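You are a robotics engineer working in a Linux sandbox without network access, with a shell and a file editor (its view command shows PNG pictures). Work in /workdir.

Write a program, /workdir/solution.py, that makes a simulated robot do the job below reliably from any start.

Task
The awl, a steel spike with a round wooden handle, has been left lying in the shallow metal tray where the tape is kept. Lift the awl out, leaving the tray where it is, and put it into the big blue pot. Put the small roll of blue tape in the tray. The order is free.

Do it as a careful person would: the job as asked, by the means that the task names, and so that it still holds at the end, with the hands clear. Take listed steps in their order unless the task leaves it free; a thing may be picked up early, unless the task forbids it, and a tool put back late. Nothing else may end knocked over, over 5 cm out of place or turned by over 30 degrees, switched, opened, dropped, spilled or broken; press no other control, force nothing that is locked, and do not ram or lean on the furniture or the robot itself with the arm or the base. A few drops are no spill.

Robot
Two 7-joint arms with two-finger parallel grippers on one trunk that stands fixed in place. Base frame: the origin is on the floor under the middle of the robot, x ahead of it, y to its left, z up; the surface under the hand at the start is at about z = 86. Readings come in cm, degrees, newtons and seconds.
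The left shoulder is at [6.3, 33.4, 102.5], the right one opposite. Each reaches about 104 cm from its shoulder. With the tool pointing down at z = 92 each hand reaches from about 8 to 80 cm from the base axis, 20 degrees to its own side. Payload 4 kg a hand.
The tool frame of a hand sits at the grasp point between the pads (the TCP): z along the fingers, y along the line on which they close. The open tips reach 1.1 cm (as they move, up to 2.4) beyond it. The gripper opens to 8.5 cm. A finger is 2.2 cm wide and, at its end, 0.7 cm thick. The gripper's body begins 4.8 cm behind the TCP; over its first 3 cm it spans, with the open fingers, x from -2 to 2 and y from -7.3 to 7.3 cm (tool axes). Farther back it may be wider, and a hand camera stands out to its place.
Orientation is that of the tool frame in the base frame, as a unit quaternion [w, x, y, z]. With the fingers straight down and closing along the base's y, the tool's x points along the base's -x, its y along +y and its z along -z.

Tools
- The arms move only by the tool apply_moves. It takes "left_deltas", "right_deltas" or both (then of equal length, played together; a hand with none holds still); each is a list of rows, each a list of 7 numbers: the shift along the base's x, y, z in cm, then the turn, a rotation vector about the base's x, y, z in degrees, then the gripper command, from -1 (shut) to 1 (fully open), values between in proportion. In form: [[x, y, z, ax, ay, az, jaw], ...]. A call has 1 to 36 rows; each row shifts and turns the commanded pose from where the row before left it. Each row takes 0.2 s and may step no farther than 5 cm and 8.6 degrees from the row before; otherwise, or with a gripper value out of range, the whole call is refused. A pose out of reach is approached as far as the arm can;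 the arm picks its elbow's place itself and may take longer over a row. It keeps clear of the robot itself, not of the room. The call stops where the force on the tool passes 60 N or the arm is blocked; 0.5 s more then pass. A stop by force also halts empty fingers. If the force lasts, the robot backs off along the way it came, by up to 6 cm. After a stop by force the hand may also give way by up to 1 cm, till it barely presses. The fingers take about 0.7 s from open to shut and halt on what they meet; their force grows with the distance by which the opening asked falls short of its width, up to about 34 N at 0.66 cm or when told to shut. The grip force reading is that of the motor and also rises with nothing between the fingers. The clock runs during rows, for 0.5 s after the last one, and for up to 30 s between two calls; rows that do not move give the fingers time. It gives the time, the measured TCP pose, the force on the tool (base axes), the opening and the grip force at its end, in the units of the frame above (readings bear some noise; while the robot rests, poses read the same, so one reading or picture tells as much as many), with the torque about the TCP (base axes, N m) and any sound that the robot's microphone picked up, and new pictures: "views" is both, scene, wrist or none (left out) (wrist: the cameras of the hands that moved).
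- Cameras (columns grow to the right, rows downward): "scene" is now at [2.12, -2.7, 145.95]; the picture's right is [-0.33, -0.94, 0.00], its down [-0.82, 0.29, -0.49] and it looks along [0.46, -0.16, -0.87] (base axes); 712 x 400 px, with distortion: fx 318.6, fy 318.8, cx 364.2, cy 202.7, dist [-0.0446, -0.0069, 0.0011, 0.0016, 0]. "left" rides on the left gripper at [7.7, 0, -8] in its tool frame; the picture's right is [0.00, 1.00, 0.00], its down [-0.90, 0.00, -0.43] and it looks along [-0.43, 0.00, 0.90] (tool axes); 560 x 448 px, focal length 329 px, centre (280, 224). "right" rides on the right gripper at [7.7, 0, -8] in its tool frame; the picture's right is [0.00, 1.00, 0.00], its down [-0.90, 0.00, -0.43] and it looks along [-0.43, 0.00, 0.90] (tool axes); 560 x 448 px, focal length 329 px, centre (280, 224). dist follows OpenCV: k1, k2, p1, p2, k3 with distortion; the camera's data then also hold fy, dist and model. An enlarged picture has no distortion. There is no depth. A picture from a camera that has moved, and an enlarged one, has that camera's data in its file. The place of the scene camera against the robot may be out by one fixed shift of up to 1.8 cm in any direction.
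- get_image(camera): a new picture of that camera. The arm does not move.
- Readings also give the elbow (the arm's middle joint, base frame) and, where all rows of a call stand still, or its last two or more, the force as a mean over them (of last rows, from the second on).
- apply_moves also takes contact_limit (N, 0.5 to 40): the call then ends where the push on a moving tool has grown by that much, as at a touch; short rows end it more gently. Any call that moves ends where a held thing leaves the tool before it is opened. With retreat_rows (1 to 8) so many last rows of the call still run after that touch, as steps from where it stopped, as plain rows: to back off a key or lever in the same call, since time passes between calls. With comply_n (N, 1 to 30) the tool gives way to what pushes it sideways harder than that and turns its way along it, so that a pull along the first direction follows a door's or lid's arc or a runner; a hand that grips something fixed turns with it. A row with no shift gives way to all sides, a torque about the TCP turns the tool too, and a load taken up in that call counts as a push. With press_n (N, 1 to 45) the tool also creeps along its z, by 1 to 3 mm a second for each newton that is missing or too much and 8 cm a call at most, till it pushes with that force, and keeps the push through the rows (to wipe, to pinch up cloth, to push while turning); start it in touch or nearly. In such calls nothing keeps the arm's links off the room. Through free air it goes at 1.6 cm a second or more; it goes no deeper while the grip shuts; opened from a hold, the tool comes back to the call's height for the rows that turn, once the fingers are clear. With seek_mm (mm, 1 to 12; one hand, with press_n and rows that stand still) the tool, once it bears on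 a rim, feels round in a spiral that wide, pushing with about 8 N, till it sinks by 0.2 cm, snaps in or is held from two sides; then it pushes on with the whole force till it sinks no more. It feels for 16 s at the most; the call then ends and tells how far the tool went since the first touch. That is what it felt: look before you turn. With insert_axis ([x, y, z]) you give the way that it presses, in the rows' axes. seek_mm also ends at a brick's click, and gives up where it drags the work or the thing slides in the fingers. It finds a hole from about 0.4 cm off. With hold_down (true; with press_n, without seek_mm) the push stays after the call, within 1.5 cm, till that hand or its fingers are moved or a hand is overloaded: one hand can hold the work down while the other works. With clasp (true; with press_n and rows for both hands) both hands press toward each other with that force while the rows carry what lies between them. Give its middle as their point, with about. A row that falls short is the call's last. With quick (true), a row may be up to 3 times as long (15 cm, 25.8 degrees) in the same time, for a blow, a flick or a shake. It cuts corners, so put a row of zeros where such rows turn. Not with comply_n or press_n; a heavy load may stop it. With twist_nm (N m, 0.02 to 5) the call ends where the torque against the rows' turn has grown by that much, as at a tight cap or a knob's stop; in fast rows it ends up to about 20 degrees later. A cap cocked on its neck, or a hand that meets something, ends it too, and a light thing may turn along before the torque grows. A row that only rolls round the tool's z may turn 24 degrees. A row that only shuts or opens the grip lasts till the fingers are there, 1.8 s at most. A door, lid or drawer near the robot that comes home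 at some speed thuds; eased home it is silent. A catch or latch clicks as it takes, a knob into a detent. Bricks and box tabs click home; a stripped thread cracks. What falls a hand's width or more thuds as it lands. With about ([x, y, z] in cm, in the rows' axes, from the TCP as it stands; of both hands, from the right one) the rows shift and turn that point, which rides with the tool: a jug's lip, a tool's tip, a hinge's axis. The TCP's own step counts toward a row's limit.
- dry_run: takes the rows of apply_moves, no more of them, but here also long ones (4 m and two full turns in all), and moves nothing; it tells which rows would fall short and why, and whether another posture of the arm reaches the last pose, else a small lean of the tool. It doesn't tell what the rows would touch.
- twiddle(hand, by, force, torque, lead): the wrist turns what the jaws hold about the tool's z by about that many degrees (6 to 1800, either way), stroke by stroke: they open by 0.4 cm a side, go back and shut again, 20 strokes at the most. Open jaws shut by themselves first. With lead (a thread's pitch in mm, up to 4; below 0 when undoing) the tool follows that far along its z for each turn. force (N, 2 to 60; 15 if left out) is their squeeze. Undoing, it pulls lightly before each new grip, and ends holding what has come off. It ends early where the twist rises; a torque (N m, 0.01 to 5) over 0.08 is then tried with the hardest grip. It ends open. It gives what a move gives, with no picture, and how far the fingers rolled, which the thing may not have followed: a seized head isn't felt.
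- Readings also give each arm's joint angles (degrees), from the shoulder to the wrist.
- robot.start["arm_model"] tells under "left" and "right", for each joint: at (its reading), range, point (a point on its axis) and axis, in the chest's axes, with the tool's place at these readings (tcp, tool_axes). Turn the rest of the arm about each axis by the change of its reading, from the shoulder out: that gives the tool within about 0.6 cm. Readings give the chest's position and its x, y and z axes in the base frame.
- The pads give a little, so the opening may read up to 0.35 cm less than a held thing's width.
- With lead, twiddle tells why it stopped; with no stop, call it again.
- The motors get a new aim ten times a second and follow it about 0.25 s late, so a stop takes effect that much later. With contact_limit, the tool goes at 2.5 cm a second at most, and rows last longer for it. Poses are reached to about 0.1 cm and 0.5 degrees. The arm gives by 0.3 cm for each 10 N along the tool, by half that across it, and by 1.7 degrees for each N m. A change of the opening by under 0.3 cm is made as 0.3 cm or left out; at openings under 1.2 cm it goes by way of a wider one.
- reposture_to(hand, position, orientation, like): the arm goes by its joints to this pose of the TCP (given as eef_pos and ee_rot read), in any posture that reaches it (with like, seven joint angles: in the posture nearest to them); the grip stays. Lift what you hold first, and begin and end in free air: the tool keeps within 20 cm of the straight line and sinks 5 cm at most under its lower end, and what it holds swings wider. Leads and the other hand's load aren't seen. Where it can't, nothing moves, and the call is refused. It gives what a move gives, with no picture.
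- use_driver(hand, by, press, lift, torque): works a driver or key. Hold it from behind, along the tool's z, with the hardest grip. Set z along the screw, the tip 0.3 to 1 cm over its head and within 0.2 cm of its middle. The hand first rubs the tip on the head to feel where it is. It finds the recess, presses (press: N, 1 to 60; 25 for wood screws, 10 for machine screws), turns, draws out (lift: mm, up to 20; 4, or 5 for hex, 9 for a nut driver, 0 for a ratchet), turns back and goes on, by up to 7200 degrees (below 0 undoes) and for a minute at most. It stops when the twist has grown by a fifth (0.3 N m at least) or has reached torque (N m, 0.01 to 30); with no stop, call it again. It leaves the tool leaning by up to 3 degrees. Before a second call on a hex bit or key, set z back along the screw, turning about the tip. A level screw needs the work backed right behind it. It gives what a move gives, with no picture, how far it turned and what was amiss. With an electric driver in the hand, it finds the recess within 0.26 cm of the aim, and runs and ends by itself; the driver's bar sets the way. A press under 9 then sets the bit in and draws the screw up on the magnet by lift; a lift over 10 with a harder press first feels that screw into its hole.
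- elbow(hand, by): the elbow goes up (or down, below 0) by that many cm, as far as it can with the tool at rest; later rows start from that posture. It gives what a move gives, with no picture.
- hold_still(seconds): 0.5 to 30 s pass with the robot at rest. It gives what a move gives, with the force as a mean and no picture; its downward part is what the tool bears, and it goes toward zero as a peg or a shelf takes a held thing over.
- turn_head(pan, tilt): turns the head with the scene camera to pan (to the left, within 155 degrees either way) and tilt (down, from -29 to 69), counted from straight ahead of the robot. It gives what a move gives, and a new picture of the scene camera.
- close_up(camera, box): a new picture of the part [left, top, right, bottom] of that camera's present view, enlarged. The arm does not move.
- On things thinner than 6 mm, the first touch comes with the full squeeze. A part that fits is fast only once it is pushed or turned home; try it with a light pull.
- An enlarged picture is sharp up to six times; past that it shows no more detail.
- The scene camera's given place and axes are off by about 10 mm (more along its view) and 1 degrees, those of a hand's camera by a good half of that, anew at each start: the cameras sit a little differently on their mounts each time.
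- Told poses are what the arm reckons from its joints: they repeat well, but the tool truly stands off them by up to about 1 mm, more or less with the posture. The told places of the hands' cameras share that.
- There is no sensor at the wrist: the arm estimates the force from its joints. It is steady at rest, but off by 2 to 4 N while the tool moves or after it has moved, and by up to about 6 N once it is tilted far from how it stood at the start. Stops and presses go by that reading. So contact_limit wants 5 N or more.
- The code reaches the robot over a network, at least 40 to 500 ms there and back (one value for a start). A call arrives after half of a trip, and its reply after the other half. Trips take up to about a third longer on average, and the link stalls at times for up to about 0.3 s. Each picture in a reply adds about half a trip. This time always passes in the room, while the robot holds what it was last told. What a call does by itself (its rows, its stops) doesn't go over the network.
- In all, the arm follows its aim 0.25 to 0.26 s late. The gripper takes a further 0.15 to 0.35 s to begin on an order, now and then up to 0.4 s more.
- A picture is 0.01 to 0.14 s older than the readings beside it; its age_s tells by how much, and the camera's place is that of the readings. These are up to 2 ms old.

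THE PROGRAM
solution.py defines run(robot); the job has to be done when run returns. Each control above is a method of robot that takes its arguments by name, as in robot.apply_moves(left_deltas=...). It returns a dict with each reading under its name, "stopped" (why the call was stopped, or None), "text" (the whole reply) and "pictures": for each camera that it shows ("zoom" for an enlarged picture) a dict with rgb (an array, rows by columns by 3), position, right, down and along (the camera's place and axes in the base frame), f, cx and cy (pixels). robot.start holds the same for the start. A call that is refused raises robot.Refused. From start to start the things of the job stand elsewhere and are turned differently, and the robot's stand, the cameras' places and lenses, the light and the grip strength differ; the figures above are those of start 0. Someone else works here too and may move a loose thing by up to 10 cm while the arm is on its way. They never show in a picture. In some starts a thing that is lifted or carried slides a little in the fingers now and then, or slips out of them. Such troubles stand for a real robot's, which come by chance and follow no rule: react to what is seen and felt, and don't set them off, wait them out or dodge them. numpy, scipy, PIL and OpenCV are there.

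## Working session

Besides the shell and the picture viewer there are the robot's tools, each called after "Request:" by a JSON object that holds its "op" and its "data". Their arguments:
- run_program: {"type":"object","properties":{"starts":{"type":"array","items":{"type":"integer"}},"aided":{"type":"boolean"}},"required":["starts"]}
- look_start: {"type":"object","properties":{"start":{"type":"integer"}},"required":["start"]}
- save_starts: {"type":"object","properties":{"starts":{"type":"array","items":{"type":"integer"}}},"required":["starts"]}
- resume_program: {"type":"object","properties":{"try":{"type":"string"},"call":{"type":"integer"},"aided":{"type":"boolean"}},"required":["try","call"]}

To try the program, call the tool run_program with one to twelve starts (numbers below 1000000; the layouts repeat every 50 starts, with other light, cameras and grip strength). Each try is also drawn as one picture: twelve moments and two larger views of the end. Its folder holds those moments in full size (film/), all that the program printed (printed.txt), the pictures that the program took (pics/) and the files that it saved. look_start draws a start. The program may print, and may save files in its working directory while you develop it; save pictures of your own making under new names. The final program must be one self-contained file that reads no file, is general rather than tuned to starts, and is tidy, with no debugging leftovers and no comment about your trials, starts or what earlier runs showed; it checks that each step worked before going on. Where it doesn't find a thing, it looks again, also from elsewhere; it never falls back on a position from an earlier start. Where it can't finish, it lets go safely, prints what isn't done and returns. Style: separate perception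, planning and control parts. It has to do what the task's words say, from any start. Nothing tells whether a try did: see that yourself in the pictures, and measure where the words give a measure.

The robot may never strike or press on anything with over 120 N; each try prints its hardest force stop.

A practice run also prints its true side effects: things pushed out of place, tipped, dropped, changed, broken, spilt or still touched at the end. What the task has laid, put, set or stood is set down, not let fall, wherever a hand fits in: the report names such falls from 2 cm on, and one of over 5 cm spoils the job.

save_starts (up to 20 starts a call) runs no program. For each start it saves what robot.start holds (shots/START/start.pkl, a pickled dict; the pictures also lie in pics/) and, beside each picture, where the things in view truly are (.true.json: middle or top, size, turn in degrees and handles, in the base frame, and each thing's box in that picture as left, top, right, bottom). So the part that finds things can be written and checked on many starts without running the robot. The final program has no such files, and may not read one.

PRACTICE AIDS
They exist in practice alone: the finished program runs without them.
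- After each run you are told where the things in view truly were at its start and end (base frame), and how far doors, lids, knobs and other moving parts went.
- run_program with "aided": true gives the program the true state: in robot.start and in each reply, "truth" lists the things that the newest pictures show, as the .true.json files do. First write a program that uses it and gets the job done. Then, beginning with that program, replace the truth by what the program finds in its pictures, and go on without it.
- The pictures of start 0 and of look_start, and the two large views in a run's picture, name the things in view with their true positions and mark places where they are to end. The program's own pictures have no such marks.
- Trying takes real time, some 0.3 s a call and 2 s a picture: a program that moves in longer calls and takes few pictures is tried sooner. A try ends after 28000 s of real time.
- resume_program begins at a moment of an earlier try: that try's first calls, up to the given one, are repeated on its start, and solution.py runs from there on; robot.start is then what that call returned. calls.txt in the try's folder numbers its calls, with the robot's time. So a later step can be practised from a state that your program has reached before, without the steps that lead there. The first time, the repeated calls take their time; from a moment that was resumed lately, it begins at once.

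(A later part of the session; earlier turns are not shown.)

```bash
cd /workdir && cat src/c_planning.py src/d_control.py
```

```text
# ======================================================================================
# Planning
# ======================================================================================

LOOK_HEIGHT = 17.0  # of the TCP over the bench, to look and to travel: the fingers clear the pot
HOVER_HEIGHT = 3.5  # over a grasp, for the last look
CARRY_HEIGHT = 4.8
FLOOR_GAP = 0.25  # left under the finger tips
RELEASE_SLACK = 1.0
MOST_STRAIN = 8.0
Grasp = namedtuple("Grasp", "cost tool opening width hold")  # hold: the thing's pose in the tool frame
Placing = namedtuple("Placing", "cost thing tool stages")  # stages: the shifts from which, in turn, it is approached


class ArmModel:
    """One arm with its elbow straight over the line from shoulder to wrist."""

    def __init__(self, start, side):
        model = start["arm_model"][side]
        points = np.array(model["point"])
        self.sign = 1.0 if side == "left" else -1.0
        self.shoulder = np.array([*points[0, :2], points[1, 2]]) + start["chest position"]
        self.upper, self.fore, self.hand = np.linalg.norm(np.diff([*points[[1, 3, 5]], model["tcp"]], axis=0), axis=1)
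        self.limits = np.array(model["range"])
        self.head = np.array(start["pictures"]["scene"]["position"], float)

    def wrist(self, tool):
        return tool.p - self.hand * tool.R[:, 2] - self.shoulder

    def joints(self, tool):
        wrist = self.wrist(tool)
        span, upper, fore = np.linalg.norm(wrist), self.upper, self.fore
        bend, lift = np.degrees(np.arccos(np.clip([(span ** 2 - upper ** 2 - fore ** 2) / (2 * upper * fore),
                                                   (span ** 2 + upper ** 2 - fore ** 2) / (2 * upper * span)], -1, 1)))
        pitch = angle_between(UP, wrist) - lift
        R = (turn(azimuth(wrist) * UP) @ turn([0.0, pitch + bend, 0.0])).T @ tool.R * [-1.0, -1.0, 1.0]
        roll, flex, spin = azimuth(R[:, 2]), angle_between(UP, R[:, 2]), azimuth([-R[2, 0], R[2, 1]])
        return np.array([-self.sign * azimuth(wrist), pitch, 0.0, bend, self.sign * roll, flex, self.sign * spin])

    def strain(self, tool):
        """0 for an easy pose; it grows near the joints' limits, the shoulder's axis, full reach and the other arm."""
        joints, wrist = self.joints(tool), self.wrist(tool)
        across = max(-self.sign * tool.p[1], -self.sign * (wrist + self.shoulder)[1])
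        room = np.minimum(joints - self.limits[:, 0], self.limits[:, 1] - joints) / [60, 40, 40, 30, 60, 25, 60]
        room = np.append(room, [(np.linalg.norm(wrist[:2]) - 10.0) / 15.0,
                                (self.upper + self.fore - np.linalg.norm(wrist)) / 3.0, (22.0 - across) / 10.0])
        return float(np.sum((2.0 * np.maximum(1.0 - room, 0.0)) ** 3) / 2.0)

    def sight_gap(self, tool, point):
        """How far the forearm's axis keeps from the head's line of sight to a point."""
        wrist = self.wrist(tool)
        elbow = turn(azimuth(wrist) * UP) @ turn([0.0, self.joints(tool)[1], 0.0]) @ (self.upper * UP)
        forearm = np.linspace(elbow, wrist, 12) + self.shoulder - self.head
        return float(np.linalg.norm(np.cross(forearm, unit(point - self.head)), axis=1).min())

    def unwound(self, tool):
        """The tool's lean and yaw, with the yaw counted so that the wrist can turn straight from one to another."""
        lean, yaw = lean_and_yaw(tool)
        middle = azimuth(self.wrist(tool)) + 180.0 * self.sign
        return np.append(lean, middle + wrap(yaw - middle))

    def between(self, start, end, step, turn_step, about=(0.0, 0.0, 0.0)):
        """Poses up to end, in which the tool's point about goes straight."""
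        first, change = self.unwound(start), self.unwound(end) - self.unwound(start)
        line = np.array([start.apply(about), end.apply(about)])
        length = np.linalg.norm(line[1] - line[0]) + np.radians(np.linalg.norm(change)) * np.linalg.norm(about)
        count = int(max(length / step, 1.15 * np.linalg.norm(change) / turn_step)) + 1
        poses = []
        for share in np.arange(1, count + 1) / count:
            angles = first + share * change
            R = turn(angles[:3]) @ turn(angles[3] * UP) @ TOOL_DOWN
            poses.append(Pose(line[0] + share * (line[1] - line[0]) - R @ about, R))
        return poses

    def easy_yaw(self, point):
        return azimuth(point - self.shoulder) + 130.0 * self.sign


@lru_cache(maxsize=None)
def hand_faces(opening):
    return np.array([ConvexHull(part, qhull_options="QJ").equations for part in hand_parts(opening)])


def clearance(tool, opening, cloud):
    """How far the hand keeps from a cloud of points; below zero where it would strike them."""
    faces, points = hand_faces(round(opening, 1)), tool.local(cloud)
    points = points[np.all(np.abs(points[:, :2]) < 11.0, axis=1)]
    return float((faces[..., :3] @ points.T + faces[..., 3:]).max(1).min(initial=5.0))


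def obstacles(world, without):
    return np.vstack([pose.apply(SURFACES[name]) for name, pose in world.poses.items() if pose and name != without])


def floor_gap(world, tool, opening):
    """The height of the hand's lowest corner over the bench or the tray's floor."""
    corners = tool.apply(hand_parts(round(opening, 1)))
    return float(np.min(corners[..., 2] - world.floor_under(corners)))


def settled(world, pose, height):
    """A thing's pose with its origin at this height over the floor, unless it clearly lies on something else."""
    gap = pose.p[2] - world.floor_under(pose.p) - height
    return pose.shifted(-gap * UP) if gap < 0.7 else pose


def tightness(room, wanted):
    """The cost of having less room than wanted."""
    return 3.0 * max(1.0 - room / wanted, 0.0) ** 2


def cheapest_first(options):
    return sorted(options, key=lambda option: option.cost)


def look_pose(world, point, yaw, height=LOOK_HEIGHT):
    return pointing_down([*point[:2], world.bench_z + height], yaw)


def approach(world, tool):
    """The two poses over a grasp from which the thing is looked at."""
    return [look_pose(world, tool.p, lean_and_yaw(tool)[1]), tool.shifted(HOVER_HEIGHT * UP)]


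def park_pose(model, bench_z):
    return pointing_down([30.0, 44.0 * model.sign, bench_z + 28.0], 130.0 * model.sign)


def calibration_poses(model, bench_z):
    poses = []
    for y, height, yaw, lean in ((24.0, 26.0, 50.0, 20.0), (28.0, 24.0, 140.0, -12.0)):
        tool = pointing_down([38.0, y * model.sign, bench_z + height], yaw * model.sign)
        poses.append(tool.then(Pose(np.zeros(3), turn([0.0, lean, 0.0]))))
    return poses


def grasp_of(world, model, thing, frame, width, slack, depth, cloud):
    """The grasp whose finger tips reach up to depth beyond the frame's origin, or None if it has no room."""
    tool = frame.shifted((depth - finger_reach(width)) * frame.R[:, 2])
    lack = max(FLOOR_GAP - floor_gap(world, tool, width), 0.0) / max(-frame.R[2, 2], 0.1)
    tool = tool.shifted(-lack * frame.R[:, 2])
    opening = min(width + 2.0 * slack, FULL_OPENING)
    hold = tool.inverse().then(thing)
    off_centre = abs(hold.p[1])
    room = min(clearance(tool, opening, cloud), clearance(tool, width, cloud), (opening - width) / 2.0 - off_centre)
    if depth - lack < 0.25 or room < 0.05:
        return None
    strain = max(map(model.strain, [*approach(world, tool), tool]))
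    cost = tightness(room, 1.0) + 2.0 * tightness(depth - lack, 1.0) + strain
    return Grasp(cost, tool, opening, width, hold.shifted([0.0, -hold.p[1], 0.0]))


def level_across(direction):
    return unit(np.cross(UP, direction))


def awl_grasps(world, model):
    """Ways to take the awl: best by its thick part, the hand leaning towards the butt; else nearer the ferrule."""
    awl, cloud = settled(world, world.poses["awl"], AWL_RADIUS), obstacles(world, "awl")
    along = awl.R[:, 0]
    level = Pose(awl.p, np.column_stack([along, level_across(along), np.cross(along, level_across(along))]))
    grasps = []
    stations, leans, rolls = (0.0, -1.0, 2.2, 4.3), (5.0, 18.0, -5.0), (0.0, -15.0, 15.0, -30.0, 30.0, -45.0, 45.0)
    for station, lean, roll, flip in product(stations, leans, rolls, (0.0, 180.0)):
        rolled = level.then(Pose(np.zeros(3), turn([roll, 0.0, 0.0])))
        frame = rolled.then(Pose(np.array([station, 0.0, 0.0]), turn([0.0, -lean, 0.0]) @ turn(flip * UP) @ TOOL_DOWN))
        if model.strain(frame) > MOST_STRAIN:
            continue
        width = awl_width(station)
        for slack, bias in ((1.2, 0.0), (0.55, 0.0), (0.55, 0.2), (0.55, -0.2), (0.35, 0.0)):
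            grasp = grasp_of(world, model, rolled, frame.shifted(bias * rolled.R[:, 1]), width, slack, 1.5, cloud)
            if grasp:
                oddness = (abs(lean - leans[0]) / 10.0 + abs(roll) / 20.0 + flip / 180.0
                           + 0.5 * abs(station) + 6.0 * (station > 1.0))
                grasps.append(grasp._replace(cost=grasp.cost + oddness))
    return grasps


def tape_grasps(world, model, views):
    """Ways to take the tape across its outside, the fingers coming down on bare bench."""
    tape, cloud = world.poses["tape"], obstacles(world, "tape")
    normal = tape.R[:, 2] * (1.0 if tape.R[2, 2] >= 0.0 else -1.0)
    tilt = swing(UP, normal) if angle_between(UP, normal) > 6.0 else np.zeros(3)
    footprint = np.array(list(product(np.linspace(-1.4, 1.4, 5), np.linspace(3.9, 6.0, 4), [0.0])))
    grasps = []
    for yaw, lean in product(range(0, 360, 15), (0.0, -10.0, 10.0, -25.0, 25.0, -45.0, 45.0)):
        thing = Pose(tape.p, turn(tilt) @ turn(yaw * UP))
        frame = thing.then(Pose(np.zeros(3), turn([0.0, lean, 0.0]) @ TOOL_DOWN))
        slant = angle_between(-UP, frame.R[:, 2])
        if slant > 50.0 or model.strain(frame) > MOST_STRAIN:
            continue
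        ground = upright(*tape.p[:2], world.bench_z, yaw)
        clutter = max(roughness(views, ground.apply(footprint * [1.0, side, 1.0])) for side in (1.0, -1.0))
        for slack in (1.15, 0.5):
            grasp = grasp_of(world, model, thing, frame, 2.0 * TAPE_RADIUS, slack, 1.2, cloud)
            if grasp:
                oddness = (slant + abs(lean)) / 15.0 + 8.0 * max(clutter - 0.15, 0.0)
                grasps.append(grasp._replace(cost=grasp.cost + oddness))
    return grasps


def spots_in_pot(pot, yaw_now):
    """The awl standing aslant, its point just over the floor and its butt close to the rim; as (cost, pose)."""
    for slant in (38.0, 32.0, 26.0):
        rest = awl_pose(np.zeros(3), 0.0, slant - 90.0)
        rest = rest.shifted(-rest.apply([AWL_POINT, 0.0, 0.0]))
        offset = -rest.apply(HANDLE_POINTS)[:, 0].min() - (POT_RADIUS - POT_WALL - 0.5)
        for yaw in range(0, 360, 15):
            yield (abs(wrap(yaw - yaw_now)) / 90.0 + (38.0 - slant) / 12.0,
                   upright(*pot.p, yaw).then(rest.shifted([offset, 0.0, POT_FLOOR + 0.35])))


def spots_in_tray(tray, name):
    """The tape flat in the middle, or the awl lengthwise with its spike on the rim; as (cost, pose)."""
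    if name == "tape":
        for yaw, skew in product((90.0, 270.0), (0.0, -15.0, 15.0)):
            yield abs(skew) / 10.0, tray.then(upright(0.0, 0.0, TRAY_FLOOR + TAPE_HEIGHT / 2.0, yaw + skew))
    else:
        for yaw in (0.0, 180.0):
            yield 0.0, tray.then(awl_pose((TRAY_FLOOR + AWL_RADIUS) * UP - heading(yaw), yaw, 7.2))


def placings(world, model, name, vessel, tool_now, hold, width):
    """Ways to set a held thing down in the pot or the tray that leave the opened hand room, cheapest first."""
    if vessel == "pot":
        spots = spots_in_pot(world.poses["pot"], azimuth(tool_now.then(hold).R[:, 0]))
    else:
        spots = spots_in_tray(world.poses["tray"], name)
    cloud, opening, found = obstacles(world, name), width + RELEASE_SLACK, []
    for cost, thing in spots:
        tool = thing.then(hold.inverse())
        strain = model.strain(tool)
        room = clearance(tool, opening, cloud) if strain < MOST_STRAIN else 0.0
        if room > 0.1 and floor_gap(world, tool, width) > -0.3:
            stages = [3.5 * UP - heading(azimuth(thing.R[:, 0])), np.zeros(3)] if vessel == "pot" else [-0.15 * UP]
            hiding = 2.0 * tightness(model.sight_gap(tool, thing.p), 14.0)
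            found.append(Placing(cost + tightness(room, 0.8) + strain + hiding, thing, tool, stages))
    return cheapest_first(found)


def droop_arc(awl):
    """Where the point of a held awl would pass if it slid a little and swung down."""
    return [awl.p + (AWL_POINT + 0.7) * unit(direction) for direction in np.linspace(awl.R[:, 0], -UP, 7)]


def carrying_way(world, model, tool, name, hold, placing):
    """From here to straight above a placing: low, but wherever it nears the pot too high to catch on it."""
    load = np.vstack([hold.apply(SURFACES[name]), *hand_parts(FULL_OPENING)])
    end = placing.tool.shifted(placing.stages[0])
    lowest = load[end.apply(load)[:, 2].argmin()]
    end = end.shifted((world.bench_z + CARRY_HEIGHT - end.apply(lowest)[2]) * UP)
    pot, way = world.poses["pot"], []
    for pose in [tool] + model.between(tool, end, 2.0, 6.0, lowest):
        points = pose.apply(load)
        lift = max(world.bench_z + CARRY_HEIGHT - points[:, 2].min(), 0.0)
        if pot:
            points = pot.local(np.vstack([points, *(droop_arc(pose.then(hold)) if name == "awl" else [])]))
            distance = np.maximum(np.linalg.norm(points[:, :2], axis=1) - POT_RADIUS - 2.0, 0.0)
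            lift = max(lift, np.max(POT_HEIGHT + 1.0 - 2.0 * distance - points[:, 2]))
        way.append(pose.shifted(lift * UP))
    return way


# ======================================================================================
# Control
# ======================================================================================

HEAD_HOME = (0.0, 52.0)
TOUCH_FORCE = 7.0
MOST_ROWS = 36
Load = namedtuple("Load", "name hold trail")  # hold: its pose in the tool frame; trail: the tool's way since the grasp


class Setback(Exception):
    """A step did not work."""


class Rig:
    """The robot, its latest readings and its cameras."""

    def __init__(self, robot):
        self.robot, self.readings = robot, dict(robot.start)
        self.bench_z = NOMINAL_BENCH_Z
        self.cameras = {"scene": Camera(3.0), "left": Camera(1.0), "right": Camera(1.0)}
        self.arms = {side: Arm(self, side) for side in ("left", "right")}

    def call(self, control, **arguments):
        try:
            reply = getattr(self.robot, control)(**arguments)
        except self.robot.Refused as refusal:
            raise Setback(f"{control} was refused: {refusal}") from refusal
        self.readings.update(reply)
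        return reply

    def view(self, name, reply):
        if name in self.arms:
            screens = self.arms[name].solids[:6]
        else:
            screens = np.concatenate([arm.solids for arm in self.arms.values()])
        return View(reply["pictures"].get("zoom") or reply["pictures"][name], self.cameras[name], self.bench_z, screens)

    def look(self, *names):
        return [self.view(name, self.call("get_image", camera=name)) for name in names]

    def zoom(self, head_view, point, reach):
        """An enlarged head view of what lies within reach of a point."""
        half, size = reach * head_view.scale_at(point), np.array(head_view.clear.shape[::-1])
        middle = np.clip(head_view.project(point), half, size - half)
        box = [int(edge) for edge in (*(middle - half), *(middle + half))]
        return self.view("scene", self.call("close_up", camera="scene", box=box))

    def turn_head(self, pan, tilt):
        return self.view("scene", self.call("turn_head", pan=pan, tilt=tilt))


class Arm:
    """One arm: every motion is checked, and a failed one raises Setback."""

    def __init__(self, rig, side):
        self.rig, self.side = rig, side
        self.model = ArmModel(rig.readings, side)
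        self.asked_opening = FULL_OPENING
        self.load = None

    @property
    def tool(self):
        w, x, y, z = self.rig.readings[f"{self.side}_ee_rot"]
        place = np.array(self.rig.readings[f"{self.side}_eef_pos"], float)
        return Pose(place, Rotation.from_quat([x, y, z, w]).as_matrix())

    @property
    def opening(self):
        return float(self.rig.readings[f"{self.side}_gripper_width"])

    @property
    def yaw(self):
        return lean_and_yaw(self.tool)[1]

    @property
    def solids(self):
        return self.tool.apply(hand_parts(round(self.opening, 1)))

    def is_at(self, pose):
        return self.tool.is_near(pose, 0.6, 3.0)

    def rows(self, way, step, turn_step):
        poses = [self.tool]
        for pose in way:
            poses += self.model.between(poses[-1], pose, step, turn_step)
        jaw = 2.0 * self.asked_opening / FULL_OPENING - 1.0
        return [[*map(float, b.p - a.p), *map(float, turn_vector(b.R @ a.R.T)), jaw] for a, b in zip(poses, poses[1:])]

    def can_follow(self, way):
        rows = self.rows(way[::-(len(way) // 12 + 1)][::-1], 25.0, 45.0)[:MOST_ROWS]
        return "fall short" not in self.rig.call("dry_run", **{f"{self.side}_deltas": rows})["text"]

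    def play(self, rows, **options):
        """Play rows; tells whether they ran to their end. If the load is lost, the fingers open where they are."""
        width = self.opening
        for first in range(0, len(rows), MOST_ROWS):
            reply = self.rig.call("apply_moves", **{f"{self.side}_deltas": rows[first:first + MOST_ROWS]}, **options)
            if self.load and ("left the tool" in (reply["stopped"] or "") or self.opening < 0.6):
                name, self.load = self.load.name, None
                self.set_opening(width)
                raise Setback(f"the {name} slipped out of the fingers")
            if reply["stopped"]:
                return False
        return True

    def move(self, *way, step=3.0):
        finished = self.play(self.rows(way, step, 7.0))
        if self.load:
            self.load.trail.extend(way[:np.argmin([np.linalg.norm(pose.p - self.tool.p) for pose in way]) + 1])
        if not (finished and self.is_at(way[-1])):
            raise Setback(f"the {self.side} hand did not get where it was sent")

    def feel_towards(self, pose, step=0.4):
        """Go gently to pose, stopping at a touch; gives how far short of it the hand ends."""
        self.play(self.rows([pose], step, 3.0), contact_limit=TOUCH_FORCE)
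        return float(np.linalg.norm(pose.p - self.tool.p))

    def set_opening(self, opening):
        self.asked_opening = float(np.clip(opening, 0.0, FULL_OPENING))
        self.play([[0.0] * 6 + [2.0 * self.asked_opening / FULL_OPENING - 1.0]] * 3)

    def release(self, opening):
        self.load = None
        self.set_opening(opening)
        if self.opening < opening - 0.5:
            raise Setback("the fingers did not open")

    def put_back(self):
        """Take the load back along the way it came and set it down where it was."""
        origin, *trail = self.load.trail
        self.move(*trail[::-1], origin.shifted(2.5 * UP), step=2.0)
        self.feel_towards(origin)
        self.release(self.opening + RELEASE_SLACK)

    def reposture(self, pose):
        """Go by the joints to a high pose, with the elbow up and room to turn either way."""
        x, y, z, w = Rotation.from_matrix(pose.R).as_quat()
        self.rig.call("reposture_to", hand=self.side, position=pose.p.tolist(), orientation=[*map(float, (w, x, y, z))],
                      like=self.model.joints(pose).tolist())
        if not self.is_at(pose):
            raise Setback(f"the {self.side} arm did not change its posture")

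    def rise(self):
        """Come straight up out of whatever the hand is in, to the height of travel."""
        tool, height = self.tool, self.rig.bench_z + LOOK_HEIGHT
        if tool.p[2] < height - 0.5:
            clear = tool.shifted(min(4.0, height - tool.p[2]) * UP)
            self.move(clear, pointing_down([*tool.p[:2], height], self.yaw), step=2.0)

    def travel(self, pose):
        """Take the empty hand to a high pose, and open it on the way."""
        self.rise()
        self.asked_opening = FULL_OPENING
        if self.can_follow([pose]):
            self.move(pose, step=4.0)
        else:
            high = self.rig.bench_z + LOOK_HEIGHT + 8.0
            self.move(self.tool.shifted(max(high - self.tool.p[2], 0.0) * UP))
            self.reposture(pose.shifted(max(high - pose.p[2], 0.0) * UP))
            self.move(pose)

    @property
    def is_parked(self):
        return self.is_at(park_pose(self.model, self.rig.bench_z))

    def park(self):
        if not self.is_parked:
            self.travel(park_pose(self.model, self.rig.bench_z))
```

```bash
cd /workdir && cat src/e_job.py && dev/build.sh dev/hook.py
```

```text
# ======================================================================================
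# The job
# ======================================================================================

ATTEMPTS = 12
DESTINATIONS = {"awl": "pot", "tape": "tray"}
OTHER_HEAD_ANGLES = ((-30.0, 58.0), (30.0, 58.0))
SEARCH_SPOTS = [np.array([x, y, 0.0]) for y, x in product((-12.0, -36.0, 12.0, 36.0), (33.0, 53.0))]


class Job:
    def __init__(self, robot):
        self.rig = Rig(robot)
        self.world = World(self.rig.bench_z)
        self.lost_near = []
        self.failed_grasps = []

    # ---- Looking --------------------------------------------------------------------------

    def get_ready(self):
        """Calibrate the cameras while the arms go to their parking places."""
        views = self.rig.look(*self.rig.arms)
        for side, arm in self.rig.arms.items():
            first, second = calibration_poses(arm.model, self.rig.bench_z)
            arm.reposture(first)
            views += self.rig.look(side)
            arm.move(second, step=4.0)
            views += self.rig.look(side)
            arm.park()
        views.append(self.rig.turn_head(*HEAD_HOME))
        self.rig.bench_z, agreeing = calibrate(views)
        self.world.bench_z = self.rig.bench_z
        if min(agreeing.values()) < 100:
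            raise Setback("the cameras' views of the bench do not agree")

    def bring_up(self, arm, pose):
        """Take one hand to a high pose, with the other out of its way."""
        for other in self.rig.arms.values():
            if other is not arm:
                other.park()
        arm.travel(pose)

    def look_down_at(self, point, towards):
        """A view of a point from above, by the hand nearest to the point towards if that is easy for it."""
        poses = {arm: look_pose(self.world, point, arm.model.easy_yaw(point), LOOK_HEIGHT + 6.0)
                 for arm in self.rig.arms.values()}
        arm = min(poses, key=lambda arm: arm.model.strain(poses[arm])
                  + flat_distance((point + towards) / 2.0, arm.model.shoulder) / 10.0)
        self.bring_up(arm, poses[arm])
        return self.rig.look(arm.side)

    def search(self, name, views):
        """Find a thing in these views or else from other places, the likely ones first."""
        def shows_at(spot):
            return self.world.observe(name, self.look_down_at(spot, spot))

        def shows_from(head_angles):
            view = self.rig.turn_head(*head_angles)
            self.rig.turn_head(*HEAD_HOME)
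            return self.world.observe(name, [view])

        last = self.world.poses[name]
        likely = ([last.p] if last else []) + self.lost_near
        if not (self.world.observe(name, views) or any(map(shows_at, likely))
                or any(map(shows_from, OTHER_HEAD_ANGLES)) or any(map(shows_at, SEARCH_SPOTS))):
            raise Setback(f"the {name} was not found")

    def search_awl(self, views):
        """Find the awl from above, going first where the head's views hint at it; tells whether it is in the pot."""
        world = self.world
        glimpse, in_pot = find_awl(views, world.bench_z, None), world.sees_awl_in_pot(views)
        pot, tray = world.poses["pot"].p, world.poses["tray"].p
        hints = ([pot] if in_pot else []) + ([glimpse.pose.p] if glimpse else [])
        for spot in hints + self.lost_near + [tray, pot] + SEARCH_SPOTS:
            close = self.look_down_at(spot, pot)
            if spot is pot and world.sees_awl_in_pot(close):
                return True
            if world.observe("awl", close):
                return False
        raise Setback("the awl was not found")

    def survey(self, *needed):
        """With both hands out of the way, find the things needed and note the others that show."""
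        self.clear_hands()
        views = self.rig.look("scene")
        for name in ("pot", "tray", "tape"):
            if name in needed:
                self.search(name, views)
            else:
                self.world.observe(name, views)
        return views

    def follow(self, arm, name):
        """Look at a thing again from head and hand, and at the hand's load; gives the thing's shift and the views."""
        before = self.world.poses[name]
        for _ in range(3):
            views = self.rig.look("scene", arm.side)
            if arm.load:
                views.append(self.rig.zoom(views[0], arm.tool.apply(arm.load.hold.p) - 3.0 * UP, 11.0))
                self.locate_load(arm, views)
            if self.world.observe(name, views):
                return self.world.poses[name].p - before.p, views
        raise Setback(f"the {name} went out of sight")

    def locate_load(self, arm, views):
        """See how the load sits in the fingers now, and screen off what it hides."""
        name, (_, hand_view, close_up) = arm.load.name, views
        if name == "awl":
            close_up = past_pot(close_up, self.world.poses["pot"])
        fit = find_in_hand(close_up, hand_view, name, arm.tool.then(arm.load.hold))
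        if fit:
            arm.load = arm.load._replace(hold=arm.tool.inverse().then(fit.pose))
        for view in views:
            view.hide(arm.tool.then(arm.load.hold).apply(HANDLE_POINTS if name == "awl" else TAPE_POINTS))

    # ---- Taking ---------------------------------------------------------------------------

    def grasps(self, arm, name, views):
        """The arm's best few grasps of a thing, counting in earlier failures and the cost of placing it afterwards."""
        world, model = self.world, arm.model

        def with_failures(grasp):
            alike = [other is arm and grasp.tool.is_near(tool, 1.0, 20.0) for other, tool in self.failed_grasps]
            return grasp._replace(cost=grasp.cost + 3.0 * sum(alike))

        def with_placing(grasp):
            onward = placings(world, model, name, DESTINATIONS[name], grasp.tool, grasp.hold, grasp.width)
            turning = abs(model.unwound(grasp.tool)[3] - model.unwound(arm.tool)[3])
            return grasp._replace(cost=grasp.cost + turning / 200.0 + (onward[0].cost if onward else 10.0))

        options = awl_grasps(world, model) if name == "awl" else tape_grasps(world, model, views)
        return cheapest_first(map(with_placing, cheapest_first(map(with_failures, options))[:8]))

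    def choose_arm(self, name, views):
        options = [(grasp.cost + flat_distance(grasp.tool.p, arm.model.shoulder) / 30.0, arm, grasp)
                   for arm in self.rig.arms.values() for grasp in self.grasps(arm, name, views)[:1]]
        if not options:
            raise Setback(f"there is no room to take the {name}")
        return min(options, key=lambda option: option[0])[1:]

    def hover(self, arm, grasp, name):
        """Bring an open hand just over a thing, looking twice; gives the grasp, or None if the thing has moved."""
        self.bring_up(arm, approach(self.world, grasp.tool)[0])
        shift, views = self.follow(arm, name)
        if np.linalg.norm(shift) > 3.0:
            return None, views
        self.world.observe("tray", views)
        grasp = next((grasp for grasp in self.grasps(arm, name, views)
                      if arm.can_follow([*approach(self.world, grasp.tool), grasp.tool])), None)
        if grasp is None:
            raise Setback(f"the {name} is out of reach")
        arm.asked_opening = grasp.opening
        arm.move(*approach(self.world, grasp.tool))
        shift, views = self.follow(arm, name)
        if np.linalg.norm(shift[:2]) > 0.5:
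            return None, views
        return grasp._replace(tool=grasp.tool.shifted(shift * [1.0, 1.0, 0.0])), views

    def grip(self, arm, grasp, name):
        arm.move(grasp.tool.shifted((HOVER_HEIGHT - 0.5) * UP))
        if arm.feel_towards(grasp.tool) > 0.6:
            raise Setback(f"the fingers met something on their way to the {name}")
        arm.set_opening(0.0)
        if abs(arm.opening - grasp.width) > 0.55:
            arm.release(grasp.opening)
            raise Setback(f"the fingers missed the {name}")
        arm.load = Load(name, grasp.hold.shifted(arm.tool.local(grasp.tool.p) * [1.0, 0.0, 1.0]), [arm.tool])
        self.world.poses[name] = None

    def take(self, name, views):
        """Pick a thing up, following it if it is moved meanwhile; gives the arm that holds it."""
        for _ in range(6):
            arm, planned = self.choose_arm(name, views)
            grasp = None
            try:
                grasp, views = self.hover(arm, planned, name)
                if grasp:
                    self.grip(arm, grasp, name)
            except Setback:
                self.failed_grasps.append((arm, (grasp or planned).tool))
                raise
            if arm.load:
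                arm.move(arm.tool.shifted(CARRY_HEIGHT * UP), step=1.5)
                return arm
        raise Setback(f"the {name} did not stay in one place")

    # ---- Setting down ---------------------------------------------------------------------

    def plan_set_down(self, arm, vessel):
        """A placing that the arm can reach and the way to straight above it, or None."""
        name, hold = arm.load.name, arm.load.hold
        for placing in placings(self.world, arm.model, name, vessel, arm.tool, hold, arm.opening)[:6]:
            way = carrying_way(self.world, arm.model, arm.tool, name, hold, placing)
            if arm.can_follow([*way, placing.tool]):
                return placing, way
        return None

    def lower(self, arm, vessel, placing):
        """Go down in stages, looking before each; tells whether the load has come to its place."""
        thing, tool = placing.thing, placing.tool
        for number, stage in enumerate(placing.stages):
            thing = thing.shifted(self.follow(arm, vessel)[0])
            aimed, tool = tool, thing.then(arm.load.hold.inverse())
            if not tool.is_near(aimed, 1.0, 8.0):
                return False
            target = tool.shifted(stage)
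            if number == 0:
                arm.move(target.shifted((arm.tool.p[2] - target.p[2]) * UP))
            if arm.feel_towards(target) > (2.0 if number else 0.8):
                return False
        return True

    def set_down(self, arm, vessel):
        """Set the load down in the pot or the tray; tells whether that can be done as it is held."""
        for _ in range(6):
            plan = self.plan_set_down(arm, vessel)
            if plan is None:
                return False
            placing, way = plan
            arm.move(*way, step=2.5)
            if self.lower(arm, vessel, placing):
                arm.release(arm.opening + RELEASE_SLACK)
                arm.move(arm.tool.shifted(-3.0 * arm.tool.R[:, 2]), step=1.5)
                return True
            arm.move(arm.tool.shifted((way[-1].p[2] - arm.tool.p[2]) * UP), step=1.5)
        raise Setback(f"the {arm.load.name} would not go into the {vessel}")

    # ---- The steps ------------------------------------------------------------------------

    def awl_into_pot(self):
        views = self.survey("pot", "tray")
        if not self.search_awl(views):
            arm = self.take("awl", views)
            if not self.set_down(arm, "pot"):
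                self.set_down(arm, "tray")
                raise Setback("the awl had to be laid down for a better grip")
            if not self.world.sees_awl_in_pot(self.look_down_at(self.world.poses["pot"].p, arm.model.shoulder)):
                raise Setback("the awl does not show in the pot")
        self.world.poses["awl"] = None

    def tape_into_tray(self):
        world = self.world
        views = self.survey("tray", "tape")
        if world.poses["awl"] and world.over_tray(world.poses["awl"].p):
            raise Setback("the awl is still in the tray")
        tray, tape = world.poses["tray"].p, world.poses["tape"].p
        if world.over_tray(tape, TAPE_RADIUS) and world.sees_tape_in_tray(self.look_down_at(tape, tape)):
            return
        arm = self.take("tape", views)
        if not self.set_down(arm, "tray"):
            raise Setback("the tray is out of reach")
        if not world.sees_tape_in_tray(self.look_down_at(tray, arm.model.shoulder)):
            raise Setback("the tape does not lie flat in the tray")

    def clear_hands(self):
        """Put back what is held and park both hands."""
        for arm in self.rig.arms.values():
            if arm.load:
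                self.failed_grasps.append((arm, arm.load.trail[0]))
                arm.put_back()
            arm.park()

    def persist(self, step):
        """Try a step until it works; gives None then, else what went wrong last."""
        trouble, self.lost_near, self.failed_grasps = None, [], []
        for _ in range(ATTEMPTS):
            try:
                if trouble:
                    print(f"Trying again: {trouble}.")
                    self.clear_hands()
                step()
                return None
            except Setback as setback:
                trouble = str(setback)
                self.lost_near = [arm.tool.p for arm in self.rig.arms.values() if not arm.is_parked]
        return trouble


def run(robot):
    job = Job(robot)
    unready = job.persist(job.get_ready)
    troubles = {"the awl is not in the pot": unready or job.persist(job.awl_into_pot),
                "the tape is not in the tray": unready or job.persist(job.tape_into_tray),
                "the hands are not clear": job.persist(job.clear_hands)}
    for what, trouble in troubles.items():
        if trouble:
            print(f"Not done: {what} ({trouble}).")
    if not any(troubles.values()):
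        print("Done: the awl is in the pot and the tape lies in the tray.")
1452 solution.py
```

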